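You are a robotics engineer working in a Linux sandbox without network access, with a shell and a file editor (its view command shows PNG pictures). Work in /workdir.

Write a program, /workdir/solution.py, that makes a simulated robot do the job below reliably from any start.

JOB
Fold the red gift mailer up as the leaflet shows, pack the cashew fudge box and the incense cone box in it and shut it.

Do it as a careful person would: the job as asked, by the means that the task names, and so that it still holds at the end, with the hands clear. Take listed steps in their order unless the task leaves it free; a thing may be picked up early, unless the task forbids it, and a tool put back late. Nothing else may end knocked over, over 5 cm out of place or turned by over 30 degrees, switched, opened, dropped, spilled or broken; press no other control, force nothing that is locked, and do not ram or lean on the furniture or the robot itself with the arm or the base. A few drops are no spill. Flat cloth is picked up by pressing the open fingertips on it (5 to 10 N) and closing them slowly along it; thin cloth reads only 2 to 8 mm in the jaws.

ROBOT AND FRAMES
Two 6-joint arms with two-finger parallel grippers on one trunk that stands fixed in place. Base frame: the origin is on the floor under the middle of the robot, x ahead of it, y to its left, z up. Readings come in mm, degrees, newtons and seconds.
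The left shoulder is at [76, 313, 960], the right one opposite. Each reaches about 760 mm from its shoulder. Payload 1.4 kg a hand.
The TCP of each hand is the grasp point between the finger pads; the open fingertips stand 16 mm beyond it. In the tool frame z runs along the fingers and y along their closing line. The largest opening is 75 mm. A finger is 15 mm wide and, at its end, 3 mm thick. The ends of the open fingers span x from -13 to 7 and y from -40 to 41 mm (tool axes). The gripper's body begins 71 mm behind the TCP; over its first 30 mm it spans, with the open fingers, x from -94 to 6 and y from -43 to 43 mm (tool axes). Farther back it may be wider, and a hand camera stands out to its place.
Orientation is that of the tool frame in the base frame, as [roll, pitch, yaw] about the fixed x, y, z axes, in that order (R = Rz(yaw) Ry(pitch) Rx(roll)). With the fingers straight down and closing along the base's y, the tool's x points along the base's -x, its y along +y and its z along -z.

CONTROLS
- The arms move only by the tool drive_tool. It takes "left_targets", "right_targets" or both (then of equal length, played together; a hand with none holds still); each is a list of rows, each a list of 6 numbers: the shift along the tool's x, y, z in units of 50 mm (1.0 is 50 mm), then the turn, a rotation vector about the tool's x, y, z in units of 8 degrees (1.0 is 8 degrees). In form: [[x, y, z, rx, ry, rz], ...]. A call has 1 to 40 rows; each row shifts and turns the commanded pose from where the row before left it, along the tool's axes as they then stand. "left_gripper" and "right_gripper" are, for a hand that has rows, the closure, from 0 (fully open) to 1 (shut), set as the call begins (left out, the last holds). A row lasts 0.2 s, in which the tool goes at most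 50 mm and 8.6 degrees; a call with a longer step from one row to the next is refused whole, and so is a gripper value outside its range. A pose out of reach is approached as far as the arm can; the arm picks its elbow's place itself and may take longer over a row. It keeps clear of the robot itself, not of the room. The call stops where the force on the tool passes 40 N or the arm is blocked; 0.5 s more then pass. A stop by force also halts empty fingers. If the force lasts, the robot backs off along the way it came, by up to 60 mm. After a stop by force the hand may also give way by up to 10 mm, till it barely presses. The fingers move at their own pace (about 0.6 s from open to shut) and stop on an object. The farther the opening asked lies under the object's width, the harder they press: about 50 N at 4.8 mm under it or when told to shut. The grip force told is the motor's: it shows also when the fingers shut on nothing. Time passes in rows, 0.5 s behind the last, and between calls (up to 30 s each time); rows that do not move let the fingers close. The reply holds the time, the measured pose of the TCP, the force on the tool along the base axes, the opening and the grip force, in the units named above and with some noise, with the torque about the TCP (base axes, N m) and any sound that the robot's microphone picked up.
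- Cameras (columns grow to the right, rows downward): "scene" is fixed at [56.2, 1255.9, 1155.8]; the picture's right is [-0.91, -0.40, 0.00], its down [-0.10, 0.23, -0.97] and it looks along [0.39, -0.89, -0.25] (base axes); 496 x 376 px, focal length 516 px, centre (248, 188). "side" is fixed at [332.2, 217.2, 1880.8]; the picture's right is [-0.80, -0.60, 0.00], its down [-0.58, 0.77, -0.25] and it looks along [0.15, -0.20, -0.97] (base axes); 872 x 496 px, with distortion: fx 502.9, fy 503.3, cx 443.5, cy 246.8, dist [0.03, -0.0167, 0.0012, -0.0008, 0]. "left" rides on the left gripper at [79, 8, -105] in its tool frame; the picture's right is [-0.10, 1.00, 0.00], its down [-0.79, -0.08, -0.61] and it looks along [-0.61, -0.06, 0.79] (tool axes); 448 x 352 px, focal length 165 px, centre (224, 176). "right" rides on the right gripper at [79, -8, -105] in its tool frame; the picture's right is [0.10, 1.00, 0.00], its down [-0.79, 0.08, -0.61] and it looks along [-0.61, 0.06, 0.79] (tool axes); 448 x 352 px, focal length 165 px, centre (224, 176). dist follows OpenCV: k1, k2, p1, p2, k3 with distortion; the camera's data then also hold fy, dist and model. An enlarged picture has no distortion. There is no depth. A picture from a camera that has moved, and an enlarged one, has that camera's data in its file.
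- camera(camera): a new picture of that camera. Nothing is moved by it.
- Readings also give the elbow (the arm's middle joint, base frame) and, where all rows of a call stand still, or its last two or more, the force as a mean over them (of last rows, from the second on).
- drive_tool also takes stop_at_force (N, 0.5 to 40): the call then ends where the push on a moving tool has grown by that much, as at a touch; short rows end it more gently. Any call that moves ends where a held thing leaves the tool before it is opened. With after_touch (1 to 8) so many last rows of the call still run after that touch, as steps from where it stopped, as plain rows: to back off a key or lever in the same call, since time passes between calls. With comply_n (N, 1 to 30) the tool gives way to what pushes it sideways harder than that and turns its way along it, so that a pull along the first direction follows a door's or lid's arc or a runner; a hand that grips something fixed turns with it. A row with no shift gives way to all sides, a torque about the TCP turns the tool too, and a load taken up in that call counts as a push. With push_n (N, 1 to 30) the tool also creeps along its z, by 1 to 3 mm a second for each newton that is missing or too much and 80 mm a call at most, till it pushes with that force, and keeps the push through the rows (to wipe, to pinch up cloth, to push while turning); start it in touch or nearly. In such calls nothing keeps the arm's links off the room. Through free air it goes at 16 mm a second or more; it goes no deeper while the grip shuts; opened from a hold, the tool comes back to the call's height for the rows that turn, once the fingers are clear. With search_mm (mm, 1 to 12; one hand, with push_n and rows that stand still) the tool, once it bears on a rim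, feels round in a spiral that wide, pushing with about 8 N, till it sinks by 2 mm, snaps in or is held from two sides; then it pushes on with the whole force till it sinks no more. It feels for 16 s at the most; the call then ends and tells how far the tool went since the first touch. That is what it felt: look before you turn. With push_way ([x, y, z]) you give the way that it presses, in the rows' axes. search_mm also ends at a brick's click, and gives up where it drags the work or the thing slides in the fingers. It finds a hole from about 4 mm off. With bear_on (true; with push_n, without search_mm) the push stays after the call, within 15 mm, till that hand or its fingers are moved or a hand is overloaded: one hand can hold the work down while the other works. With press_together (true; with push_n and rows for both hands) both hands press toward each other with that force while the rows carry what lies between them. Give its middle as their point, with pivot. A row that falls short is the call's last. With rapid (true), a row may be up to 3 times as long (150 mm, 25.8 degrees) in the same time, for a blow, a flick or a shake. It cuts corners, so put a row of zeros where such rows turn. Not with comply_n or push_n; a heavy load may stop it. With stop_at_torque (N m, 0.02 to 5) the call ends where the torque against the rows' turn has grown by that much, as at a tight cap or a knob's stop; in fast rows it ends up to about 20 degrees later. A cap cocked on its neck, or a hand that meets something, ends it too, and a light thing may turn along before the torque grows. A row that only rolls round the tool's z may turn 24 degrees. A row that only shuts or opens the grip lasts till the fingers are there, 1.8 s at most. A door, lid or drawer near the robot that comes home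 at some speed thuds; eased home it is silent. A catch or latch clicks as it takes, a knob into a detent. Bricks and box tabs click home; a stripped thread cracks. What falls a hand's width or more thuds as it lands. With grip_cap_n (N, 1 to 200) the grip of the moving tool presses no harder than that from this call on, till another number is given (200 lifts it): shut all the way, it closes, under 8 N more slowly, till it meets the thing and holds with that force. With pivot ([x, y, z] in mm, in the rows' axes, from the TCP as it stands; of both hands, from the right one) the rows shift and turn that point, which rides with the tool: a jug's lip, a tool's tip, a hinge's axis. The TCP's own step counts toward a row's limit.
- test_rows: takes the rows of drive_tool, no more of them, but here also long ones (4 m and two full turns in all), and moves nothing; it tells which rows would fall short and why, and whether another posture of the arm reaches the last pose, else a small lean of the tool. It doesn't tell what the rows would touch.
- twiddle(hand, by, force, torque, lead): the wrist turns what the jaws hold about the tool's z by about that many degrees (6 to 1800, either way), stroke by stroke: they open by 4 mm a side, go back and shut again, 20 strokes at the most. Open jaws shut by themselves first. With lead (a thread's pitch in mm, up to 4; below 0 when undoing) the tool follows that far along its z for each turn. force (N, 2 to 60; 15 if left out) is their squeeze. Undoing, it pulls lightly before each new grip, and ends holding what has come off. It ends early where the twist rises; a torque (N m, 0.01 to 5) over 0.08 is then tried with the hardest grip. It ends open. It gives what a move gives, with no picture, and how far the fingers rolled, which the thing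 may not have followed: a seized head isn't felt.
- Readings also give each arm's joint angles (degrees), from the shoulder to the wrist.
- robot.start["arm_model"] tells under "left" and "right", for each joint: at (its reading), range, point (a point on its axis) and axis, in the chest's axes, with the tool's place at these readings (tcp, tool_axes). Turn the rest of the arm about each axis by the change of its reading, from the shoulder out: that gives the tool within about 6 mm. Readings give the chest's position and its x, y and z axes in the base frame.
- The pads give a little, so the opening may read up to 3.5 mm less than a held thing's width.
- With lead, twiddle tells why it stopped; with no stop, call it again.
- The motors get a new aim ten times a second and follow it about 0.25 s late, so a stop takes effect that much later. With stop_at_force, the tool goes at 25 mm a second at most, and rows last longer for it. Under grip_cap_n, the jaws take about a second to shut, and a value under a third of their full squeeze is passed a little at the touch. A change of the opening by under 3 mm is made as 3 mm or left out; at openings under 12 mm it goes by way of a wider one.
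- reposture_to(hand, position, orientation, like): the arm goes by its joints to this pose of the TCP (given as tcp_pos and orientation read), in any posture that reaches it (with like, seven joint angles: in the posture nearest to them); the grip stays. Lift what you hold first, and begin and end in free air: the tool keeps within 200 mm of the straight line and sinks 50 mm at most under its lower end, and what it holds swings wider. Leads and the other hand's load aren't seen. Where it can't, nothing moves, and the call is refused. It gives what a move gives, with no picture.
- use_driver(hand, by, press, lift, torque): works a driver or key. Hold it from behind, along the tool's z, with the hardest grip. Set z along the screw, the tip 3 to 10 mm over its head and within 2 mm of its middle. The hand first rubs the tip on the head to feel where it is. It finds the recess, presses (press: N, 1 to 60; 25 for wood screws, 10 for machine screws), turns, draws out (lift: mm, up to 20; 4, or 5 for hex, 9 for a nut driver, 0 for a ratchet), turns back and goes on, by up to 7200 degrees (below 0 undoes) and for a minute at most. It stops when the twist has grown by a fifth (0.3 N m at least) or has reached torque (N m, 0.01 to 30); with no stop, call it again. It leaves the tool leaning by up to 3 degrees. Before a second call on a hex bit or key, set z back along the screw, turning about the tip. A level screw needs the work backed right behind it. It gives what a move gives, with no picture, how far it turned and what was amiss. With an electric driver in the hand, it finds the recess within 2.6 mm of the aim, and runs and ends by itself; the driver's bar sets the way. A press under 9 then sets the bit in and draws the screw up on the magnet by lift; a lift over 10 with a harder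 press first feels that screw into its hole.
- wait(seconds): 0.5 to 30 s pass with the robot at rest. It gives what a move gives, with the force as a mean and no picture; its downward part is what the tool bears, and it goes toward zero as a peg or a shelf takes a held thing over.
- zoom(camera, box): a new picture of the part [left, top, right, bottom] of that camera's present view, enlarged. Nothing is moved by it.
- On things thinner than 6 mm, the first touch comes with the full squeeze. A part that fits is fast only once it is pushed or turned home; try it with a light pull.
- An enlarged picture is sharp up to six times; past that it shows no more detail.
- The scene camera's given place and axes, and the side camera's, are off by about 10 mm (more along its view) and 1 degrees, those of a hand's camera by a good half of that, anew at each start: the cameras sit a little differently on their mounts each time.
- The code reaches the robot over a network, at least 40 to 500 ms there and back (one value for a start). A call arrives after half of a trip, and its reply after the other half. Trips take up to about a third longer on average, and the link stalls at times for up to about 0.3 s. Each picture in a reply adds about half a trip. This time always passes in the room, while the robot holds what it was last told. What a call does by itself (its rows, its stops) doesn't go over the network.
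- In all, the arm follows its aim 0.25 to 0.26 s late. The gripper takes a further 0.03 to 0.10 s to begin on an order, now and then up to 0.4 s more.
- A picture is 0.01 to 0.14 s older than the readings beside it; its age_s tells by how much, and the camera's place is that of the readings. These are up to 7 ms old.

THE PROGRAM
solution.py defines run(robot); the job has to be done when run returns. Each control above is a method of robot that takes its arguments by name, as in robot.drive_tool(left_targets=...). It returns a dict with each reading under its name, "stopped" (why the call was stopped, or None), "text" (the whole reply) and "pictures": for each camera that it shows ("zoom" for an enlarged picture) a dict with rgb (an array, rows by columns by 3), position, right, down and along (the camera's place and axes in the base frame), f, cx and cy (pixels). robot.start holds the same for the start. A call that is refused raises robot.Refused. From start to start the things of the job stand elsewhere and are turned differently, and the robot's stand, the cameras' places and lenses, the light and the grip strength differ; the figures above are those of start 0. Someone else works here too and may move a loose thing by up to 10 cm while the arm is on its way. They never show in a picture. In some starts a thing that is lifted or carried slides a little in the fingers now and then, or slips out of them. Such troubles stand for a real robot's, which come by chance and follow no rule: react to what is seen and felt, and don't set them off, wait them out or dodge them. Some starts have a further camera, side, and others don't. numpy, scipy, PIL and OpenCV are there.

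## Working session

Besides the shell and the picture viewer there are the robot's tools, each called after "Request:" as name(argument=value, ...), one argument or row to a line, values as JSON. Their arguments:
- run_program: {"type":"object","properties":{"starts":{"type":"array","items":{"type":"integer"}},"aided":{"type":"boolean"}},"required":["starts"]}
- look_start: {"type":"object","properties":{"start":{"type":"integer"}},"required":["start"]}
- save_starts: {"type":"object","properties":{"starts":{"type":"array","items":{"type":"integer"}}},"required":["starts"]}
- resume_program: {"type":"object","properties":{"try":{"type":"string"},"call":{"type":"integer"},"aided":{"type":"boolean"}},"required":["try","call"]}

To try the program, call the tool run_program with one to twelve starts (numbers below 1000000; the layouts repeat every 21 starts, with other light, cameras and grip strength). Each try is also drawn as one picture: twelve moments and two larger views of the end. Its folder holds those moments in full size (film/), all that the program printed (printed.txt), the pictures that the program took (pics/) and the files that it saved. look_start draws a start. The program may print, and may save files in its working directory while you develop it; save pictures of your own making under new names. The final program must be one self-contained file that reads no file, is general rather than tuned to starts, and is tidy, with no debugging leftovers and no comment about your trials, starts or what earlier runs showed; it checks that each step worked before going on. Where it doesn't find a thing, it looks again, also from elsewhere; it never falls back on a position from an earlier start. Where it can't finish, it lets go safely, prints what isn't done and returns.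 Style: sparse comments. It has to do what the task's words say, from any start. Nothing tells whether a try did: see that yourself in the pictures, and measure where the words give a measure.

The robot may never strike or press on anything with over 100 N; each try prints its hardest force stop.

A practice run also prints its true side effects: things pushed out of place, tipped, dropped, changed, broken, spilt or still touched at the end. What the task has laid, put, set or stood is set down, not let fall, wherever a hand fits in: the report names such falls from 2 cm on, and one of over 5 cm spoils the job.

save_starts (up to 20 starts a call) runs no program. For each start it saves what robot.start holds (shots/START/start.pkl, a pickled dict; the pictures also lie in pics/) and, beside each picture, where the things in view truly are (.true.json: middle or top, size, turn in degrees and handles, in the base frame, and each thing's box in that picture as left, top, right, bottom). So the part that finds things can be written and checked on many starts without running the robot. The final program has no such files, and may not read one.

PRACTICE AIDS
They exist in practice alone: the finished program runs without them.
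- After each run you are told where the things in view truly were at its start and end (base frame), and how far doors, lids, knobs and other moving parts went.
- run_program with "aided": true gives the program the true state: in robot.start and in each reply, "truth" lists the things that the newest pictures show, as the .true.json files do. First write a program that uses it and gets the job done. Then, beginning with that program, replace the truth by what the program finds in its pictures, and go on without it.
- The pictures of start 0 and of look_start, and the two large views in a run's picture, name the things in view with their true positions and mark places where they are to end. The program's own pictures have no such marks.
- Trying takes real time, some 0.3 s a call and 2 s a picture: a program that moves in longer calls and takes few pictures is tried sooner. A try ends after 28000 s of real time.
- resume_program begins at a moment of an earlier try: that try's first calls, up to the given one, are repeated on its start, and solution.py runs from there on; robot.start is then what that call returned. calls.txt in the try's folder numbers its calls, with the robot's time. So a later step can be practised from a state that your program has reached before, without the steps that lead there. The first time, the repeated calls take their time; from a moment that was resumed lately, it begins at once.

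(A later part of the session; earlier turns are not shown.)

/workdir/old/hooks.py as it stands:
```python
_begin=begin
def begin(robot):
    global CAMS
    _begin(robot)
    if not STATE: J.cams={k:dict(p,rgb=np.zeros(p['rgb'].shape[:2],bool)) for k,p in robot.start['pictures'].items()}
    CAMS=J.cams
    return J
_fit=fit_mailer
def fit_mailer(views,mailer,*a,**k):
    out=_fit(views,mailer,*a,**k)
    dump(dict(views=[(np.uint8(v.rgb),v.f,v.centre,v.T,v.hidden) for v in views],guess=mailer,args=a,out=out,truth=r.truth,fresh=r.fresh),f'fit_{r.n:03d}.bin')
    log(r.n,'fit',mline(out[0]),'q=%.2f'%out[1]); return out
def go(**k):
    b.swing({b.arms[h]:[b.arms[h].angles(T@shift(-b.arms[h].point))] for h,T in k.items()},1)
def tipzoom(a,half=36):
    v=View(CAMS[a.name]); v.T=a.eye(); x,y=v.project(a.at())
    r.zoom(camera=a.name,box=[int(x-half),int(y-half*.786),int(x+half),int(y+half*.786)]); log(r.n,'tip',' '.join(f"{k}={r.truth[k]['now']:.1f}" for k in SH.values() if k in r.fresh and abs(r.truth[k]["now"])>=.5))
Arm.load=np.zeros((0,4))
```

```bash
cd /workdir && cat src/d_sight.py
```

```text
# ------------------------------------------------------------------- sight

class Mailer:
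    def __init__(self, place, folds=None):
        self.place = place
        self.folds = dict.fromkeys(CREASES, 0.0) | (folds or {})

    def bent(self, **folds):
        return Mailer(self.place, self.folds | folds)

    def poses(self):
        return panel_poses(self.folds, self.place)

    def dots(self, names=PANELS):
        poses = self.poses()
        return np.concatenate([carry(poses[name], PANEL_DOTS[name]) for name in names])


def rim_points():
    """Points along the panels' edges: panel number, place, direction and whether the brown flutes show there."""
    rows = []
    for i, (name, (_, hinge, axis, outline)) in enumerate(PANELS.items()):
        for a, b in zip(outline, np.roll(outline, -1, 0)):
            n = max(1, int(norm(b - a) / 5))
            for p in a + np.outer(np.arange(n) + 0.5, b - a) / n:
                cut = name[:3] in ("ear", "win", "tuc") and norm(np.cross(p - hinge, axis)) > 1.5 or p[1] < -124
                if abs(p[0]) < 234 or not 18 < abs(p[1]) < 46:
                    rows.append((i, p, unit(b - a), cut))
    return [np.array(column) for column in zip(*rows)]


def panel_map():
    numbers = np.full((641, 641), 255, np.uint8)
    for i, panel in enumerate(PANELS.values()):
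        cv2.fillPoly(numbers, [np.int32(8 * (panel[3][:, :2] + 320))], i, shift=3)
    return numbers


RIM_PANEL, RIM, RIM_WAY, RIM_CUT = rim_points()
PANEL_MAP = panel_map()


def on_panels(poses, panel, points, w=1):
    T = np.array([poses[name] for name in PANELS])[panel]
    return (T[:, :3, :3] @ points[..., None])[..., 0] + w * T[:, :3, 3]


def redness(rgb):
    r, g, b = np.moveaxis(rgb, -1, 0)
    return (r - 1.6 * g + 0.6 * np.minimum(b, g)) / (r + g + b + 30)


def sample(image, xy, outside=0):
    xy = np.float32(np.clip(xy, -9, 9999))
    return cv2.remap(image, xy.reshape(-1, xy.shape[-2], 2), None, cv2.INTER_LINEAR,
                     borderValue=outside).reshape(xy.shape[:-1] + image.shape[2:])


class View:
    def __init__(self, picture):
        self.rgb = np.float32(picture["rgb"])
        self.f = picture["f"]
        self.centre = vec(picture["cx"], picture["cy"]) - 0.5
        self.T = pose(facing(picture["along"], picture["right"]), picture["position"])
        self.hidden = np.zeros(self.rgb.shape[:2], np.uint8)
        self.doubt = 4.0

    def project(self, P, T=None):
        d = carry(inv(self.T if T is None else T), P)
        return d[..., :2] / np.maximum(d[..., 2:], 1e-3) * self.f + self.centre

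    def rays(self, xy):
        xy = (vec(xy) - self.centre) / self.f
        return np.concatenate([xy, np.ones_like(xy[..., :1])], -1) @ self.T[:3, :3].T

    def paint(self, image, corners, convex=False):
        """Fill a polygon or a convex body, cut off just ahead of the camera."""
        d = carry(inv(self.T), corners)
        ahead = d[:, 2] > 8
        if not ahead.all():
            pairs = np.argwhere(np.outer(ahead, ~ahead)) if convex else [(i - 1, i) for i in range(len(d))]
            kept = []
            for i, j in pairs:
                if ahead[i]:
                    kept.append(d[i])
                if ahead[i] != ahead[j]:
                    kept.append(d[i] + (d[j] - d[i]) * (8 - d[i, 2]) / (d[j, 2] - d[i, 2]))
            d = vec(kept)
        if len(d):
            xy = np.int32(8 * (d[:, :2] / d[:, 2:] * self.f + self.centre))
            cv2.fillPoly(image, [cv2.convexHull(xy) if convex else xy], 255, shift=3)

    def hide(self, parts, margin):
        self.hidden[:] = 0
        for part in parts:
            self.paint(self.hidden, part, convex=True)
        self.hidden = cv2.dilate(self.hidden, np.ones((2 * margin + 1,) * 2, np.uint8))

    def sees(self, xy):
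        return sample(self.hidden, xy, 255) == 0

    def depth(self, poses, xy):
        """How far ahead the mailer lies at each pixel."""
        T = inv(np.array([poses[name] for name in PANELS]))
        eye, ray = T[:, :3] @ self.T[:, 3], np.tensordot(self.rays(xy), T[:, :3, :3], (-1, -1))
        depth = -eye[:, 2] / (ray[..., 2] + 1e-12)
        u, v = (np.clip(eye[:, i] + depth * ray[..., i] + 320.5, 0, 640).astype(int) for i in (0, 1))
        return np.where((PANEL_MAP[v, u] == np.arange(len(T))) & (depth > 0), depth, np.inf).min(-1)

    def rim(self, poses):
        """Visible edges: panel number, point, pixel, outward direction and whether no card lies behind."""
        faces = [RIM + (0, 0, z) for z in (CARD / 2, -CARD / 2)]
        P = [on_panels(poses, RIM_PANEL, p) for p in faces]
        x = [self.project(p) for p in P]
        along = unit(self.project(P[0] + on_panels(poses, RIM_PANEL, RIM_WAY, 0)) - x[0])
        n = along[:, ::-1] * (1, -1)
        out = self.project(P[0] + on_panels(poses, RIM_PANEL, np.cross(RIM_WAY, EZ), 0)) - x[0]
        n *= np.sign((out * n).sum(1))[:, None]
        thick = ((x[0] - x[1]) * n).sum(1)
        upper, outer = ((thick > 0) != RIM_CUT)[:, None], np.where(thick[:, None] > 0, *x)
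        k = np.flatnonzero(self.sees(outer))
        behind = (self.depth(poses, outer[k, None] + vec(1.5, 4, 6)[:, None] * n[k, None])
                  - carry(inv(self.T), P[0][k])[:, 2:]).min(1)
        k, behind = k[behind > 12], behind[behind > 12]
        solid = np.isfinite(self.depth(poses, outer[k] - (np.abs(thick[k, None]) + 2.5) * n[k]))
        k = k[solid]
        return RIM_PANEL[k], np.where(upper, *faces)[k], np.where(upper, *x)[k], n[k], np.isinf(behind[solid])

    def match_edges(self, poses, reach):
        """Pair the mailer's edges with the nearest steps in the red; gives also how well each one fits."""
        panel, local, x, n, free = self.rim(poses)
        if not len(panel):
            return panel, local, x, n, np.zeros(0)
        s = np.arange(-reach - 3, reach + 3.01, 0.5)
        line = x[:, None] + s[:, None] * n[:, None]
        rgb, seen = sample(self.rgb, line), self.sees(line)
        red, level = redness(rgb), rgb @ np.float32((1, -1.6, 0.6))
        step = np.abs(level[:, :-2] - level[:, 2:])
        inside, outside = level[:, 2:-10], level[:, 10:-2]
        plain = ~free[:, None] & (np.abs(inside - outside) > 0.1 * (inside + outside) + 3)
        score = step[:, 5:-5] * ((red[:, 2:-10] > 0.17) & ((red[:, 10:-2] < 0.12) | plain) & seen[:, :-12] & seen[:, 12:])
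        k = (np.sqrt(score) * (1 - 0.5 * (s[6:-6] / reach) ** 2)).argmax(1)
        rows = np.arange(len(k))
        weight = step[rows[:, None], k[:, None] + np.arange(2, 9)] ** 2 + 1e-9
        off = s[k + 6] + 0.5 * weight @ np.arange(-3, 4) / weight.sum(1)
        ok = score[rows, k] > 3
        fit = (ok / (1 + (off / (0.7 * reach)) ** 4))[seen[:, 2 * reach:-2 * reach].all(1)]
        return panel[ok], local[ok], (x + off[:, None] * n)[ok], n[ok], fit


def robust_step(miss, x, spread, scale):
    """One Gauss-Newton step with outliers weighed down and x held to zero within spread."""
    e = miss(x)
    J = np.stack([(miss(x + d) - e) / 0.01 for d in 0.01 * np.eye(len(x))], -1)
    step = np.zeros(len(x))
    for wide in (8, 4, 2, 1, 1, 1):
        w = 1 / ((wide * scale) ** 2 + (e + J @ step) ** 2)
        H = J.T @ (J * w[:, None]) + np.diag(spread ** -2.0)
        step = -np.linalg.solve(H, J.T @ (w * e) + x / spread ** 2)
    return x + step, H, e + J @ step


def locate_camera(view, mailer, reaches=(24, 18, 12, 8, 5, 3, 3)):
    """Correct a view's pose by the mailer; tells how well that pins it, or None."""
    poses, guess, x = mailer.poses(), view.T, np.zeros(6)
    for reach in reaches:
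        panel, local, found, n, sought = view.match_edges(poses, reach)
        if len(panel) < 40:
            break
        P = on_panels(poses, panel, local)
        x, H, e = robust_step(lambda d: ((view.project(P, guess @ nudge(d)) - found) * n).sum(1),
                              x, vec(20, 20, 20, 5, 5, 5), reach / 8)
        view.T = guess @ nudge(x)
    else:
        if (np.abs(e) < 1).sum() > max(60, 0.6 * len(sought)):
            return H
    view.T = guess


def table_grid(z, cell):
    x, y = np.meshgrid(np.arange(0, 1000, cell), np.arange(-700, 900, cell))
    return np.stack([x, y, z + 0 * x], -1)


APEX = vec([(6.5, -38.2, 16), (6.5, 38.2, 16)])


def find_fingertips(views, mount):
    """Pixels of the open fingers' ends, which stay dark whatever passes behind them."""
    bright = np.quantile([view.rgb @ (1, 0, -0.8) for view in views], 0.6, axis=0).astype(np.float32)
    view, tips = views[0], []
    for apex in APEX:
        x = view.project(apex, mount)
        ahead = unit(x - view.project(apex + (0, apex[1] / 12, -20), mount))
        a, b = np.meshgrid(np.arange(-28, 28, 0.25), np.arange(-34, 20, 0.25))
        xy = x + a[..., None] * ahead[::-1] * (1, -1) + b[..., None] * ahead
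        patch = sample(bright, xy)
        dark = np.uint8(patch < (np.quantile(patch, 0.04) + np.quantile(patch, 0.55)) / 2)
        labels = cv2.connectedComponents(dark)[1]
        finger = labels == 1 + np.bincount(labels[0], minlength=2)[1:].argmax()
        if not finger.any() or finger[-1].any():
            return None
        end = b[finger].max()
        tips.append(xy[finger & (b > end - 2)].mean(0) + 0.75 * ahead)
    return vec(tips)


def agreement(views, mailer, reach=3):
    """Edges found less those missed, and the share found."""
    poses = mailer.poses()
    fit = np.concatenate([view.match_edges(poses, reach)[-1] for view in views])
    return (fit - 0.45).sum(), fit.sum() / max(len(fit), 60)


def snap_to_edges(views, guess, doubts, reaches):
    """The nearby mailer that best fits the edges, with the views shifted within their doubt."""
    names = list(doubts)
    spread = np.r_[30, 30, 15, list(doubts.values()), np.repeat([view.doubt for view in views], 3)] / 3

    def state(x):
        folds = guess.folds | {name: guess.folds[name] + d for name, d in zip(names, x[3:])}
        shifted = [copy.copy(view) for view in views]
        for view, slip in zip(shifted, x[3 + len(names):].reshape(-1, 3)):
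            view.T = shift(slip) @ view.T
        return shifted, Mailer(guess.place @ flat_pose(*x[:3]), folds)

    def miss(x):
        shifted, mailer = state(x)
        poses = mailer.poses()
        return np.concatenate([((view.project(on_panels(poses, panel, local)) - found) * n).sum(1)
                               for view, (panel, local, found, n, _) in zip(shifted, matches)])

    x = np.zeros(len(spread))
    for reach in reaches:
        shifted, mailer = state(x)
        matches = [view.match_edges(mailer.poses(), reach) for view in shifted]
        x = robust_step(miss, x, spread, reach / 5)[0]
    return state(x)


def rough_place(views, mailer, spread, count):
    """The place within spread (x, y, turn) at which most of the mailer looks red."""
    rng, z = np.random.default_rng(0), mailer.place[2, 3]
    dots = rng.permutation(Mailer(np.eye(4), mailer.folds).dots())
    reds = [np.float32(np.where(redness(view.rgb) > 0.15, 1, -2) * (view.hidden == 0)) for view in views]
    x = vec(*mailer.place[:2, 3], yaw_of(mailer.place)) + rng.uniform(-1, 1, (count, 3)) * spread
    for used, step in ((50, 20), (120, 12), (240, 7), (240, 4), (240, 2), (240, 0)):
        P = dots[:used] @ about(2, -x[:, 2]) + (x * (1, 1, 0) + z * EZ)[:, None]
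        best = x[np.argsort(-sum(sample(red, view.project(P)).sum(1) for view, red in zip(views, reds)))[:10 + 4 * step]]
        x = np.r_[best, (best + step * rng.normal(size=(20, *best.shape)) * (1, 1, 0.6)).reshape(-1, 3)]
    return flat_pose(*x[0], z)


def fit_mailer(views, guess, unsure):
    """The mailer's place and folds that best explain the views, and the share of its edges found."""
    fixed = {name + side: angle for side in SIDES for name, angle in LOCKED.items()
             if guess.folds["outer" + side] > 80 and "outer" + side not in unsure}
    if len(fixed) == 2 * len(LOCKED):
        fixed |= dict.fromkeys(WALLS, 90)
    guess = guess.bent(**fixed)
    doubts = {name: 10 if name == "B" and not fixed else 4 for name in CREASES
              if abs(guess.folds[name]) > 3 and name not in fixed}
    doubts = {"lid": 1} | doubts | dict.fromkeys(unsure, 15)

    def settle(start):
        shifted, mailer = snap_to_edges(views, start, doubts, (20, 14, 9, 6, 4))
        for name in unsure:
            most = 91 if name == "lid" else 110
            angles = np.r_[min(mailer.folds[name], most), np.linspace(-70 * name.startswith("ear"), most, 31)]
            scores = [agreement(shifted, mailer.bent(**{name: a}), 5)[0] - min(abs(a - guess.folds[name]) / 4, 6)
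                      for a in angles]
            mailer.folds[name] = angles[np.argmax(scores)]
        shifted, mailer = snap_to_edges(views, mailer, doubts, (9, 5, 3))
        return *agreement(shifted, mailer), mailer

    fits = [settle(guess)]
    if fits[0][1] < 0.7:
        fits.append(settle(Mailer(rough_place(views, guess, (130, 130, 45), 2000), guess.folds)))
    _, share, mailer = max(fits, key=lambda fit: fit[0])
    return mailer, share
```

```bash
cd /workdir && cat src/e_gauge.py src/e_table.py; ls dev runs; cat dev/mk.py; cat dev/sum.py; cat dev/tr.sh
```

```text
# ------------------------------------------------------------- calibration

PARK = vec(0, -25, 110, 72, 90, 0)
USUAL_TABLE = vec(480, 0, 740)  # where the search begins; the height is measured too


def take_view(body, arm, margin=4):
    view = View(body.robot.camera(camera=arm.name)["pictures"][arm.name])
    view.T, view.doubt = arm.eye(), 1.2 + norm(arm.force) / 5
    other = body.other(arm)
    view.hide([carry(arm.tool(), part) for part in hand_parts(arm.width)[:-2]]
              + arm_parts(arm, arm.q, arm.width)[-6:] + arm_parts(other, other.q, other.width), margin)
    return view


class FixedCamera:
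    def __init__(self, body, name):
        self.body, self.name = body, name
        self.lens = View(body.robot.start["pictures"][name])
        self.error = np.eye(4)

    def view(self, points):
        """An enlarged view that holds the points."""
        size = vec(self.lens.hidden.shape[::-1])
        xy = np.clip(self.lens.project(points, self.error @ self.lens.T), 0, size)
        half = size / 2 * np.clip(((np.ptp(xy, axis=0) + 40) / size).max(), 0.2, 1)
        middle = np.clip((xy.min(0) + xy.max(0)) / 2, half, size - half)
        box = np.r_[middle - half, middle + half].astype(int).tolist()
        view = View(self.body.robot.zoom(camera=self.name, box=box)["pictures"]["zoom"])
        view.T = self.error @ view.T
        view.hide([part for arm in self.body.arms.values() for part in arm_parts(arm, arm.q, arm.width)]
                  + [block(*BEAM.T[:2], (830, 895))], 5)
        return view

    def align(self, blank):
        view = self.view(blank.dots())
        given = view.T
        if locate_camera(view, blank, (60, 45, 32, 22, 14, 8, 5, 4)) is None:
            return False
        self.error = view.T @ inv(given) @ self.error
        return True


def viewpoints(arm, mailer, lens, count):
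    """Postures, as unlike as may be, from which the hand's camera sees the blank."""
    table = mailer.place[2, 3]
    hull = np.r_[block((-96, 7), (-60, 60), (-82, 16)), block([102], (-20, 20), (-133, -96))]

    def safe(q):
        T = arm.chain(q)[0]
        P = hull @ np.swapaxes(T[..., :3, :3], -1, -2) + T[..., None, :3, 3]
        x, y, z = np.moveaxis(P, -1, 0)
        return ((z > table + 70) & (x < 590) & (arm.side * y > -120) & ((x > 190) | (z > arm.root[2] + 40))).all(-1)

    q = np.random.default_rng(1).uniform((-45, 0, 32, 0, 40, -105), (70, 85, 140, 80, 140, 105), (20000, 6))
    q = q[safe(q) & (arm.chain(q)[0][:, 2, 3] < table + 190)]
    rim = carry(mailer.place, RIM[::12])
    eyes = arm.chain(q)[0] @ arm.mount
    worth = vec([lens.sees(lens.project(rim, T)).mean() - norm(rim - T[:3, 3]).mean() / 1500 for T in eyes])
    q = q[np.argsort(-worth)[:len(q) // 3]]
    tour = [arm.goal]
    for _ in range(count):
        novelty = norm((q[:, None] - tour) / (30, 30, 40, 25, 25, 70)).min(1)
        tour += [next((stop for stop in q[np.argsort(-novelty)] if safe(np.linspace(tour[-1], stop, 12)[1:]).all()),
                      tour[-1])]
    return tour[1:]


class Gauge:
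    """Learns the true geometry of the arms from what their cameras see of the blank."""

    def __init__(self, body):
        self.body = body
        self.places = []
        self.sights = {arm: [] for arm in body.arms.values()}
        self.tips = {}
        self.views = []

    def note(self, arm, view, mailer):
        H = locate_camera(view, mailer)
        if H is not None:
            doubt = 6 * np.linalg.inv(H) + np.diag(vec(.5, .5, .5, .15, .15, .15) ** 2)
            self.sights[arm].append((arm.q, arm.way[0], len(self.places) - 1, inv(mailer.place) @ view.T,
                                     np.linalg.cholesky(np.linalg.inv(doubt)).T))
        self.views.append((arm, arm.q, view))
        return H is not None

    def misfit(self, arm, error, places):
        out = [(error - ERROR_MEAN) / ERROR_SPREAD]
        if self.sights[arm]:
            q, way, which, seen, weight = (np.array(column) for column in zip(*self.sights[arm]))
            D = inv(places[which] @ seen) @ arm.model(q, way, error) @ arm.mount @ nudge(error[24:])
            out.append((weight @ np.c_[D[:, :3, 3], rotvec(D[:, :3, :3])][..., None]).ravel())
        if arm in self.tips:
            lens, pixels = self.tips[arm]
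            out.append((lens.project(APEX, arm.mount @ nudge(error[24:])) - pixels).ravel() / 0.25)
        return np.concatenate(out)

    def solve(self):
        """Fit both arms and the places where the blank has lain; gives its present place."""
        arms, n = list(self.sights), len(ERROR_MEAN)

        def places(x):
            return np.array([flat_pose(*p) for p in x[2 * n:].reshape(-1, 4)])

        def misfit(x):
            return np.concatenate([self.misfit(arm, x[i * n:i * n + n], places(x)) for i, arm in enumerate(arms)])

        x = np.concatenate([arm.error for arm in arms] + [(*T[:2, 3], yaw_of(T), T[2, 3]) for T in self.places])
        x = least_squares(misfit, x, loss="soft_l1", f_scale=3, x_scale="jac", max_nfev=10, ftol=1e-3).x
        for i, arm in enumerate(arms):
            arm.error = x[i * n:i * n + n]
        self.places = list(places(x))
        return self.places[-1]

    def tour(self, arm, mailer, lens, count):
        for q in viewpoints(arm, mailer, lens, count):
            self.body.swing(arm, q)
            if self.note(arm, take_view(self.body, arm, 12), mailer) and len(self.sights[arm]) in (2, 4):
                mailer.place = self.solve()
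        self.body.swing(arm, np.r_[arm.goal[0], PARK[1:]], PARK)
        if len(self.sights[arm]) < 0.6 * count:
            raise Failed(f"the {arm.name} camera hardly sees the blank")
        self.solve()
        tips = find_fingertips([view for owner, _, view in self.views if owner is arm], arm.mount @ nudge(arm.error[24:]))
        if tips is not None:
            self.tips[arm] = lens, tips
        mailer.place = self.solve()

    def calibrate(self, count):
        """Find the flat blank and measure both arms on it; gives the blank and all views taken."""
        body = self.body
        for arm in sorted(self.sights, key=lambda arm: arm.side * arm.at()[1]):
            arm.error = ERROR_MEAN.copy()
            body.reposture(arm, PARK)
        lenses = {arm: take_view(body, arm, 12) for arm in self.sights}
        fixed = [View(picture) for name, picture in body.robot.start["pictures"].items() if name not in HANDS]
        guesses = [Mailer(rough_place([view], Mailer(shift(USUAL_TABLE)), (220, 450, 180), 30000))
                   for view in (*fixed[::-1], *lenses.values())]
        mailer = max(guesses, key=lambda guess: sum(
            locate_camera(copy.copy(view), guess) is not None for view in lenses.values()))
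        self.places.append(mailer.place)
        for arm in self.sights:
            self.note(arm, lenses[arm], mailer)
        mailer.place = self.solve()
        for arm in self.sights:
            self.tour(arm, mailer, lenses[arm], count)
        for arm, q, view in self.views:
            view.T = arm.eye(q)
        return mailer, [view for _, _, view in self.views]


# --------------------------------------------------------------- the table

GOODS = {"cashew fudge box": vec(115, 52, 18), "incense cone box": vec(100, 40, 17)}
FIRST = next(iter(GOODS))
CORNERS = block((-.5, .5), (-.5, .5), (0, 1))


def likeness(view, name):
    """Positive on a box's own colour and its print, negative on wood, brass and red card, nothing on glare."""
    r, g, b = np.moveaxis(view.rgb / (view.rgb.sum(-1, keepdims=True) + 30), -1, 0)
    green, purple = (g > r + 0.02) & (g > 1.08 * b + 0.02), (b > g + 0.08) & (r > g + 0.02)
    own, other = (green, purple) if "fudge" in name else (purple, green)
    own = cv2.morphologyEx(np.uint8(own & (view.hidden == 0)), cv2.MORPH_CLOSE, np.ones((3, 3), np.uint8))
    for outline in cv2.findContours(own, cv2.RETR_EXTERNAL, cv2.CHAIN_APPROX_SIMPLE)[0]:
        cv2.fillConvexPoly(own, cv2.convexHull(outline), 1)
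    return np.float32(np.where(own, 1, -0.6 * (other | (r > b + 0.1) | (b > r + 0.1))) * (view.hidden == 0))


def box_fit(view, evidence, corners):
    """How much more the inside of a box's outline looks like it than the outside."""
    hull = cv2.convexHull(np.float32(view.project(corners)))[:, 0]
    side = np.roll(hull, -1, 0) - hull
    length = norm(side)
    s = np.linspace(0, length.sum(), 48, endpoint=False)
    k = np.searchsorted(length.cumsum(), s, "right")
    x = hull[k] + unit(side[k]) * (s - length.cumsum()[k] + length[k])[:, None]
    across = unit(side[k])[:, None, ::-1] * (1, -1) * (vec(1, 2, 4, 7) * max(length.sum() / 330, 0.4))[:, None]
    step = sample(evidence, x[:, None] - across) - sample(evidence, x[:, None] + across)
    return step.mean(1)[view.sees(x)].sum() / (view.sees(x).sum() + 8) / 1.6


def find_box(view, name, mailer):
    """The place of a box's underside, or None."""
    table, poses = mailer.place[2, 3], mailer.poses()
    for panel, (_, _, _, outline) in PANELS.items():
        corners = carry(poses[panel], outline)
        if corners[:, 2].max() > table + 30:
            view.paint(view.hidden, np.maximum(corners, (-np.inf, -np.inf, table + 23)))
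    evidence, size = likeness(view, name), GOODS[name]
    grid = table_grid(table + 18, 4)[:, 40:190]
    plan = np.maximum(sample(evidence, view.project(grid)), -0.3)
    rough = (-np.inf,)
    for yaw in range(0, 180, 12):
        shape = np.zeros((33, 33), np.float32)
        cv2.fillPoly(shape, [np.int32(8 * cv2.boxPoints(((16, 16), size[:2] / 4, yaw)))], 1, shift=3)
        score = cv2.filter2D(plan, -1, shape / shape.sum())
        rough = max(rough, (score.max(), *grid.reshape(-1, 3)[score.argmax(), :2], yaw))
    x, score = climb(lambda x: box_fit(view, evidence, carry(flat_pose(*x, table + 3), CORNERS * size)),
                     vec(rough[1:]), (6, 3, 1.5, 0.7))
    return flat_pose(*x, table + 3) if score > 0.29 else None


def spot_box(views, name, mailer):
    places = (find_box(view, name, mailer) for view in views)
    return next((place for place in places if place is not None), None)


class Table:
    """Where the table's near edge runs and what stands on it."""

    CELL = 5

    def __init__(self, views, blank):
        self.z = blank.place[2, 3]
        grid = table_grid(self.z, self.CELL)
        x, y = grid[..., 0], grid[..., 1]
        under = np.zeros(x.shape, np.uint8)
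        under[self.index(blank.dots())] = 1
        under = cv2.dilate(under, np.ones((5, 5), np.uint8)) > 0
        looks, wood, cold = np.zeros((3,) + x.shape)
        for view in views:
            xy = view.project(grid)
            rgb, seen = sample(view.rgb, xy), view.sees(xy) & ~under
            warmth = rgb @ (1, 0, -1) / (rgb.sum(-1) + 10)
            middle = seen & (np.abs(x - 510) < 170) & (np.abs(y - 100) < 500)
            if middle.sum() > 500:
                looks += seen
                wood += seen & (warmth > 0.5 * np.median(warmth[middle])) & (redness(rgb) < 0.12)
                cold += seen & (warmth < -0.08)
        band = np.abs(y[:, 0] - 200) < 350
        gain = (looks - 2 * wood)[band, :420 // self.CELL].sum(0).cumsum()
        self.edge = max(240, self.CELL * (gain.argmax() + 0.5))
        taken = ((wood <= 0.25 * looks) & (x > Space.FAR) & ~under) | ((cold > 0.7 * looks) & (x > self.edge + 40))
        self.taken = cv2.morphologyEx(np.uint8(taken), cv2.MORPH_OPEN, np.ones((3, 3), np.uint8))
        self.field = distance_transform_edt(1 - self.taken, self.CELL)

    def index(self, P):
        cell = np.rint((np.clip(P[..., :2], (0, -700), (995, 895)) + (0, 700)) / self.CELL).astype(int)
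        return cell[..., 1], cell[..., 0]

    def mark_tray(self, a, b):
        """The tray lies round the two boxes at a and b."""
        tray = ((a + b)[:2] / 2 + (0, 700)) / self.CELL, vec(200, 170) / self.CELL, atand(*(b - a)[1::-1])
        taken = cv2.fillPoly(self.taken.copy(), [np.int32(8 * cv2.boxPoints(tray))], 1, shift=3)
        self.field = distance_transform_edt(1 - taken, self.CELL)

    def room(self, P):
        return self.field[self.index(P)].min(-1)

    def lack(self, mailer, margin=18, steps=0):
        """How far the mailer, shifted by steps, comes too near to other things or to the edge."""
        rim = on_panels(mailer.poses(), RIM_PANEL, RIM)
        feet = carry(mailer.place, block((-75, 75), (-61.5, 61.5), [0])) + steps
        return (np.maximum(margin - self.room(rim[rim[:, 2] < self.z + 32] + steps), 0)
                + np.maximum(self.edge + 10 - feet[..., 0].min(-1), 0))

    def spot(self, mailer, wish, margin=18):
        """The free place nearest to the wished one."""
        place = flat_pose(*wish, self.z)
        steps = block(range(-30, 90, 3), range(-60, 120, 3), [0])
        lack = self.lack(Mailer(place, mailer.folds), margin, steps[:, None])
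        return shift(steps[(norm(steps) + 8 * lack).argmin()]) @ place


# Where open fingertips may press to slide the flat blank: place, bearing, least way (mm) per degree of turn.
PADS = [(-135, 0, 0, 2), (135, 0, 0, 2), (-204, 0, 0, 1.8), (204, 0, 0, 1.8),
        (0, -88, 90, 4.3), (0, 93, 90, 4.3), (0, 272, 90, 3.2)]


def plan_slide(arm, table, mailer, goal):
    """The first leg of a way for the flat blank: the places it passes and where the hand presses on it."""
    def places(x):
        return pose(about(2, x[..., 2]), x * (1, 1, 0) + table.z * EZ)

    def spread(T, P):
        return vec(P) @ np.swapaxes(T[..., :3, :3], -1, -2) + T[..., None, :3, 3]

    def room(T):
        rim = spread(T, RIM[::7])
        return np.min([table.room(rim), rim[..., 0].min(-1) - 100,
                       spread(T, [(0, 65, 0)])[..., 0, 0] - table.edge - 50], 0)

    start, spots = mailer.place, vec(PADS[:4] if mailer.folds["F"] > 5 else PADS)
    end = vec(*goal[:2, 3], yaw_of(goal))
    begin = vec(*start[:2, 3], end[2] + wrap(yaw_of(start) - end[2]))
    turns = sorted((begin[2], end[2]))
    nodes = np.random.default_rng(0).uniform((330, 110, turns[0] - 5), (540, 400, turns[1] + 5), (600, 3))
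    nodes = np.r_[[begin, end], nodes[room(places(nodes)) > 22][:36]]
    legs = places(np.linspace(nodes[:, None] + 0 * nodes, nodes, 11, axis=2))
    free = room(legs)
    tight = np.maximum(np.minimum(22, np.minimum(free[..., :1] + np.arange(-4, 40, 4), free[..., -1:] - 4)) - free, 0)
    pads = vec([pose(lean(0, 0, edge + half), (u, v, CARD)) for u, v, edge, _ in spots for half in (0, 180)])
    hands = legs[:, :, None, ::2] @ pads[:, None]
    steps = norm(np.diff(hands[..., :3, 3], axis=-2))
    hands = np.concatenate([hands, shift(0, 0, 50) @ hands[..., ::5, :, :]], -3)
    need = np.abs(nodes[:, None, 2] - nodes[:, 2])[..., None] / 5 * np.repeat(spots[:, 3], 2)
    fit = ((room_in_joints(arm.angles(hands @ shift(-TIP))).min(-1) > 10) & (hands[..., 0, 3] > table.edge + 45)
           & (spread(hands, block((-96, 102), (-30, 30), [0]))[..., 0].min(-1) > BEAM[1, 0] + 25)).all(-1)
    costs = np.where(fit, 200 + steps.sum(-1) + 150 * (need / (steps.min(-1) + 0.5)) ** 3, np.inf)
    total, before = dijkstra((costs.min(-1) + 6 * tight.max(-1) ** 2).T, indices=1, return_predecessors=True)
    if total[0] > 3500:
        raise Failed("no free way for the blank")
    return legs[0, before[0]], pads[costs[0, before[0]].argmin()]
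dev:
aid.py
aid0.py
base0.py
dry.py
dry_extra.py
ed.py
geo.py
hooks.py
kin0.py
last.sh
lay.py
lib.py
mk.py
model0.py
mont.py
opt.py
poses.pkl
sum.py
t_fit.py
t_table.py
tr.sh
x0.py
x1.py
y1.py
y2.py

runs:
002_start0
003_start4
005_start0
006_start1002
007_start14
008_start1002
008_start15
008_start36
009_start0
009_start1
010_start1002
011_start1002
012_start1002
013_start1002
014_start1002
015_start1002
016_start1002
017_start1002
018_start1002
019_start1
019_start1002
019_start14
019_start9
020_start1002
020_start11
020_start8
021_start28
022_start28
023_start28
024_start28
025_start28
026_start28
027_start28
028_start28
029_start28
030_start28
031_start28
032_start28
033_start28
034_start28
035_start28
036_start28
037_start28
038_start28
039_start28
040_start28
041_start28
042_start28
043_start28
044_start28
045_start28
046_start28
047_start28
048_start28
049_start28
050_start28
051_start28
052_start28
053_start28
054_start28
055_start28
056_start28
057_start28
058_start28
059_start28
060_start28
061_start28
062_start28
063_start28
064_start28
065_start28
066_start28
067_start28
068_start28
069_start28
070_start28
071_start28
072_start28
073_start28
074_start28
075_start28
076_start28
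077_start28
078_start28
079_start28
080_start1
080_start2
081_start3
081_start4
081_start5
081_start7
082_start106
082_start111
082_start113
082_start114
082_start115
082_start116
082_start117
082_start118
082_start119
082_start121
082_start124
082_start125
# mk.py 'CODE or file' [RUN STEP] : build a dev solution.py (optionally resuming a checkpoint; RUN like 080_start3)
import sys,glob,base64,re,json,os
os.chdir('/workdir')
s=''.join(open(f).read() for f in sorted(glob.glob('src/*.py')))+'\n'+open('dev/aid.py').read()+open('dev/hooks.py').read()
if len(sys.argv)>2:
    f=sorted(glob.glob(f'runs/{sys.argv[2]}/ck_{sys.argv[3]}_*.bin'))[-1]; n=int(f[:-4].split('_')[-1]); d=os.path.dirname(f)
    s+=f"N0={n}\nSTATE='{base64.b64encode(open(f,'rb').read()).decode()}'\n"; print('resume',d[5:],n)
else: s+="N0=0\nSTATE=None\n"
open('solution.py','w').write(s+(open(sys.argv[1]).read() if os.path.exists(sys.argv[1]) else sys.argv[1]+'\n'))
# sum.py RUNGLOB [from to] : compact logs
import sys,glob,re
a,b=(list(map(int,sys.argv[2:]))+[0,0])[:2]
for d in sorted(glob.glob('/workdir/runs/'+sys.argv[1]+'*')):
    out=[d[14:]+':']; k=-1
    for l in open(d+'/log.txt'):
        w=l.split()
        if w[0]=='==': k=int(w[1]); out.append(('\n' if a<=k<b else '')+f'#{k}'); continue
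        if a<=k<b: out.append('| '+' '.join(w).replace('[ ','[').replace('. ',' ')[:150])
        elif 'look' in w[:2] and (len(w)>5 or int(w[4][1:])<62 or k>1 and int(w[3][1:])>30): out.append(' '.join((w[3:5] if int(w[4][1:])<62 or int(w[3][1:])>30 else [])+w[5:]).replace('ear',''))
        elif re.search('FAILED|GAVE|END|!!|BACKOFF',l): out.append('<'+' '.join(w)[:110]+'>')
    print(*out)
#!/bin/bash
# tr.sh RUN from to
awk -v a=$2 -v b=$3 '($1>=a&&$1<=b){p=1;print;next} /^ /{if(p)print;next} {p=0}' /workdir/runs/$1/trace.txt | tr -s ' ' | sed 's/\. / /g; s/\.\]/]/g; s/\[ /[/g; s/ \]/]/g; s/-0\([] ]\)/0\1/g' | cut -c1-170
```

```bash
cd /workdir && cat dev/hooks.py; cat dev/aid.py; cat dev/lib.py; cat dev/ed.py; ls runs/082_start124 | head -80
```

```text
# dev hooks: TRUTH (use truth in look), STOP (last step index+1), SNAP (extra scene zooms after each drive in these steps)
TRUTH=False; STOP=99; SNAP=(); TRIES=4
def sh(a,tag=''):
    M=J.mailer.place
    log(r.n,tag,a.name[0],J.where(a,a.goal)[:3,3].round(),J.where(a)[:3,3].round(),'F',M[:3,:3].T@a.push(),'w',a.width)
def mline(m): return f"{m.place[:2,3]} {yaw_of(m.place):.1f} "+' '.join(f'{k}={v:.0f}' for k,v in m.folds.items() if abs(v)>=1.5)
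def jpg(v): return cv2.imencode('.jpg',np.uint8(v.rgb),[cv2.IMWRITE_JPEG_QUALITY,97,cv2.IMWRITE_JPEG_SAMPLING_FACTOR,cv2.IMWRITE_JPEG_SAMPLING_FACTOR_444])[1]
_fit=fit_mailer; _look=Bench.look; _read=Bench.read; _find=find_box; _drive=Body.drive
def true_state(m):
    if 'red gift mailer' not in r.seen: return None
    return Mailer(shift(*J.off,J.table.z-740)@r.mailer(),m.folds|{k:r.truth[k]['now'] for k in CREASES if k in r.seen})
def fit_mailer(views,mailer,*a,**k):
    t=J.step and true_state(mailer) or None; t0=time.process_time()
    dump(dict(views=[(jpg(v),v.f,v.centre,v.T,v.hidden) for v in views],guess=mailer,args=a,true=t,seen=r.seen,step=J.step,force=[norm(x.force) for x in(L,R)],q=[L.q,R.q],width=[L.width,R.width],tilt=r.truth.get('red gift mailer')),f'fit_{r.n:04d}.bin')
    m,q=_fit(views,mailer,*a,**k)
    bad=[f'{k}:{m.folds[k]:.0f}/{t.folds[k]:.0f}' for k in CREASES if k in r.seen and abs(t.folds[k]-m.folds[k])>(4 if k in 'FB' else 8)] if t else []
    if t and apart(m.place,t.place)>8: bad.append('off%.0f'%apart(m.place,t.place))
    if t and r.truth['red gift mailer']['tilt']>1: bad.append('tilt%d'%r.truth['red gift mailer']['tilt'])
    log(r.n,' look %.0f,%.0f,%.0f'%(*m.place[:2,3],yaw_of(m.place)),'d%.0f q%.0f'%(apart(mailer.place,m.place),100*q),*[f'{k}={(t or m).folds[k]:.0f}' for k in CREASES if k in a[0] or a[0] and k in 'FB' and 5<J.step<14],*['VIS']*bool(bad),*bad)
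    return m,q
def look(s,*a):
    r.seen=set(); return _look(s,*a)
Bench.look=look
def read(s,flap):
    out=_read(s,flap); F=flap.axes.T@s.mailer.place[:3,:3].T@flap.arm.push(); log(r.n,'  read %.0f/%.1f'%out,(F@about(0,out[0]))[1:]); return out
Bench.read=read
def find_box(v,name,m):
    t=r.truth.get(name); dump(dict(views=[(jpg(v),v.f,v.centre,v.T,v.hidden)],name=name,true=t,mailer=m),f'box_{r.n:04d}_{name[0]}.bin'); out=_find(v,name,m)
    if out is None or not t: log(r.n,' box',name[0],None); return out
    Tt=flat_pose(*(t['centre'][:2]+vec(J.off)),t['yaw'],740); D=inv(Tt)@out; U=inv(m.place)@Tt
    log(r.n,' box',name[0],'err %.0f,%.0f,%.0f'%(*D[:2,3],(yaw_of(D)+90)%180-90),*(['in %.0f,%.0f,%.0f z%d t%d'%(*U[:2,3],(yaw_of(U)+90)%180-90,t['centre'][2]-740,t['tilt'])] if norm(U[:2,3])<120 else [])); return out
def drive(s,plans,*a,**k):
    _drive(s,plans,*a,**k)
    for A in plans:
        if J.mailer is not None and J.step:
            print(r.n,J.step,sys._getframe(2).f_back.f_code.co_name,A.name[0],J.where(A,A.goal)[:3,3].round(),J.where(A)[:3,3].round(),(J.mailer.place[:3,:3].T@A.force).round(1),(J.mailer.place[:3,:3].T@A.push()).round(),A.width,s.reply[A.name+'_gripper_force'],file=_TRACE,flush=True)
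            if J.step in SNAP: r.zoom(camera=A.name,box=[74,100,374,336]); print('    ',r.line(),file=_TRACE,flush=True)
Body.drive=drive
import sys,builtins
def print(*a,**k):
    if 'file' not in k: log(r.n,'  FAILED',*a)
    builtins.print(*a,**k)
_bo=Bench.back_off
def back_off(s): log(r.n,'  BACKOFF'); _bo(s)
Bench.back_off=back_off
_TRACE=open('trace.txt','w')
def begin(robot):
    global r,J,b,L,R
    r=Spy(robot,N0); J=undump(base64.b64decode(STATE),r) if STATE else Job(r); b=J.body; L,R=b.left,b.right
    if STATE: b.read(robot.start)
    else: J.step=0; J.off=(0,0)
def run(robot):
    begin(robot); steps=list(J.steps()); globals()['ATTEMPTS']=TRIES
    while J.step<min(STOP,len(steps)):
        title,step,*details=steps[J.step]; log('==',J.step,title,'call',r.n,f'{time.time()-r.t0:.0f}s','clock',b.reply.get('clock'))
        if not J.carry_out(title,step,*details): log('GAVE UP',J.step); break
        if not J.step:
            if 'red gift mailer' in r.truth: J.off=J.mailer.place[:2,3]-r.mailer()[:2,3]
            log(mline(J.mailer),'z',J.table.z,'off',J.off,'edge',J.table.edge,[c.name for c in J.cameras])
        J.step+=1; dump(J,f'ck_{J.step}_{r.n}.bin')
    if STOP>50: J.back_off()
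    log('END',J.step,r.n,f'{time.time()-r.t0:.0f}s')
import pickle, time
np.set_printoptions(precision=1, suppress=True, linewidth=220)
SH={'front wall':'F','back wall':'B','lid':'lid','tuck flap':'tuck','left lid wing':'wingL','right lid wing':'wingR','left front ear':'earFL','right front ear':'earFR','left back ear':'earBL','right back ear':'earBR','left outer wall':'outerL','right outer wall':'outerR','left wall top':'topL','right wall top':'topR','left inner wall':'innerL','right inner wall':'innerR'}
class Spy:
    def __init__(s,robot,n=0): s.r=robot; s.start=robot.start; s.Refused=robot.Refused; s.n=n; s.truth={}; s.fresh=set(); s.seen=set(); s.note(robot.start); s.t0=time.time()
    def note(s,r):
        s.fresh=set()
        for t in r.get('truth') or []:
            k=SH.get(t['name'][16:],t['name']); s.truth[k]=t; s.fresh.add(k); s.seen.add(k)
    def __getattr__(s,name):
        def f(**k):
            r=getattr(s.r,name)(**k); s.n+=1; s.note(r)
            if name in('drive_tool','reposture_to','wait'):
                odd=[l for l in r['text'].split('\n') if not l.startswith(('clock','left_','right_','chest','stops so far','left joints','right joints'))]
                if odd: log('  !!',s.n,odd)
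            return r
        return f
    def mailer(s):
        t=s.truth['red gift mailer']; return flat_pose(*t['centre'][:2],t['yaw'],740)
    def line(s,keys=None):
        if 'red gift mailer' not in s.truth: return ''
        t=s.truth['red gift mailer']
        return f"M{[int(x) for x in t['centre']]} {t['yaw']:.0f} t{t['tilt']} "+' '.join(f"{k}={s.truth[k]['now']:.0f}"+('' if k in s.fresh else '?') for k in SH.values() if k in s.truth and (k in keys if keys else abs(s.truth[k]['now'])>=1))
_LOG=open('log.txt','w')
def log(*a): print(*a,file=_LOG,flush=True)
def zoom_at(robot,c,name,P,half):
    d=vec(P)-c['position']; z=d@c['along']
    x=c['cx']+c['f']*(d@c['right'])/z; y=c['cy']+c['f']*(d@c['down'])/z; H,W=c['rgb'].shape[:2]
    b=min(half*c['f']/z,H/2); a=b*W/H
    x=np.clip(x,a,W-a); y=np.clip(y,b,H-b)
    return robot.zoom(camera=name,box=[int(x-a),int(y-b),int(x+a),int(y+b)])
import io, base64, zlib
class _Pk(pickle.Pickler):
    def persistent_id(s,o):
        if isinstance(o,Spy): return '@robot'
        if isinstance(o,type) and o.__module__==Failed.__module__ and globals().get(o.__name__) is o: return o.__name__
class _Un(pickle.Unpickler):
    def persistent_load(s,n): return s.robot if n=='@robot' else globals()[n]
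def dump(o,name):
    f=io.BytesIO(); _Pk(f).dump(o); open(name,'wb').write(zlib.compress(f.getvalue(),1))
def undump(data,robot=None):
    u=_Un(io.BytesIO(zlib.decompress(data))); u.robot=robot; return u.load()
def ck(tag):
    dump(J,f'ck_{tag}_{r.n}.bin'); log('== ck',tag,r.n,f'{time.time()-r.t0:.0f}s')
def begin(robot):
    global r,J,b,L,R
    r=Spy(robot,N0)
    J=undump(base64.b64decode(STATE),r) if STATE else Job(r)
    b=J.body; L,R=b.left,b.right
    if STATE: b.read(robot.start)
    return J
def sh(a,tag=''):
    M=J.mailer.place
    log(r.n,tag,a.name[0],carry(inv(M),carry(a.tool(a.goal),a.point)),carry(inv(M),a.at()),'F',M[:3,:3].T@a.push(),'w',a.width)
def snap(u=0,v=0,h=40,half=170,cam='scene'):
    zoom_at(r,CAMS[cam],cam,carry(J.mailer.place,(u,v,h)),half); log(r.n,'snap',' '.join(f"{k}={r.truth[k]['now']:.0f}" for k in SH.values() if k in r.fresh and abs(r.truth[k]["now"])>=.5))
def mline(m):
    return f"{m.place[:3,3]} {yaw_of(m.place):.1f} "+' '.join(f'{k}={v:.0f}' for k,v in m.folds.items() if abs(v)>=1.5)
def show(*a,**k): pass
def dbg(*a): pass
import glob,os
for _f in sorted(glob.glob('/workdir/src/*.py'))+['/workdir/dev/geo.py']: exec(compile(open(_f).read(),_f,'exec'))
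exec(open('/workdir/dev/aid.py').read().replace("open('log.txt','w')","None"))
L,R=arms()
def load(p):
    return undump(open(sorted(glob.glob('/workdir/runs/'+p))[-1],'rb').read())
def unview(t):
    v=View.__new__(View); j,v.f,v.centre,v.T,v.hidden=t; v.rgb=np.float32(cv2.imdecode(j,1)); return v
def overlay(v,ms,size=330,crop=True,gain=1):
    im=np.uint8(np.clip(v.rgb[...,::-1]*gain,0,255)); xy=v.project(ms[0].dots()); H,W=im.shape[:2]
    xy=np.clip(xy,0,(W,H)); c=(xy.min(0)+xy.max(0))/2; h=max(np.ptp(xy,axis=0).max()/2+12,40); k=size/2/h
    A=np.array([[k,0,size/2-k*c[0]],[0,k,size/2-k*c[1]]]); im=cv2.warpAffine(im,A,(size,size),flags=cv2.INTER_CUBIC)
    hid=cv2.warpAffine(v.hidden,A,(size,size)); cv2.drawContours(im,cv2.findContours(hid,cv2.RETR_LIST,1)[0],-1,(255,128,0),1)
    for m,col in zip(ms[1:],((0,255,0),(0,255,255))):
        for n,T in m.poses().items():
            if n:
                P=carry(T,PANELS[n][3])
                if (carry(inv(v.T),P)[:,2]>5).all(): cv2.polylines(im,[np.int32(8*(v.project(P)*k+A[:,2]))],True,col,1,cv2.LINE_AA,3)
    return im
import glob
def ed(a,b,n=1):
    fs=[f for f in glob.glob('/workdir/src/*.py') if a in open(f).read()]
    assert len(fs)==1,(len(fs),a); s=open(fs[0]).read(); assert s.count(a)==n,(s.count(a),a); open(fs[0],'w').write(s.replace(a,b))
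def redef(name,text):
    """replace a def/class (by its first line's start, with indentation) by text"""
    import re
    for f in glob.glob('/workdir/src/*.py'):
        s=open(f).read(); m=re.search(r'^( *)(def|class) '+name+r'\b',s,re.M)
        if m:
            e=re.search(r'\n+(?= {0,%d}\S)|\n*\Z'%len(m[1]),s[m.end():]); open(f,'w').write(s[:m.start()]+text.strip('\n')+s[m.end()+e.start():]); return
    assert 0,name
box_0052_c.bin
box_0052_i.bin
box_0419_c.bin
box_0421_c.bin
box_0444_c.bin
box_0456_c.bin
box_0458_c.bin
box_0460_c.bin
box_0463_c.bin
box_0465_c.bin
box_0467_c.bin
box_0483_c.bin
box_0486_c.bin
box_0488_c.bin
box_0490_i.bin
box_0507_i.bin
box_0524_i.bin
calls.txt
ck_10_297.bin
ck_11_322.bin
ck_12_367.bin
ck_13_392.bin
ck_14_413.bin
ck_15_488.bin
ck_1_52.bin
ck_2_101.bin
ck_3_125.bin
ck_4_144.bin
ck_5_170.bin
ck_6_200.bin
ck_7_231.bin
ck_8_250.bin
ck_9_280.bin
film.png
fit_0046.bin
fit_0048.bin
fit_0057.bin
fit_0065.bin
fit_0070.bin
fit_0077.bin
fit_0082.bin
fit_0089.bin
fit_0094.bin
fit_0101.bin
fit_0107.bin
fit_0125.bin
fit_0131.bin
fit_0144.bin
fit_0150.bin
fit_0170.bin
fit_0177.bin
fit_0200.bin
fit_0206.bin
fit_0213.bin
fit_0231.bin
fit_0250.bin
fit_0259.bin
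fit_0280.bin
fit_0297.bin
fit_0306.bin
fit_0313.bin
fit_0322.bin
fit_0329.bin
fit_0367.bin
fit_0376.bin
fit_0383.bin
fit_0392.bin
fit_0413.bin
fit_0435.bin
fit_0454.bin
fit_0480.bin
fit_0504.bin
fit_0521.bin
log.txt
printed.txt
solution.py
trace.txt
```

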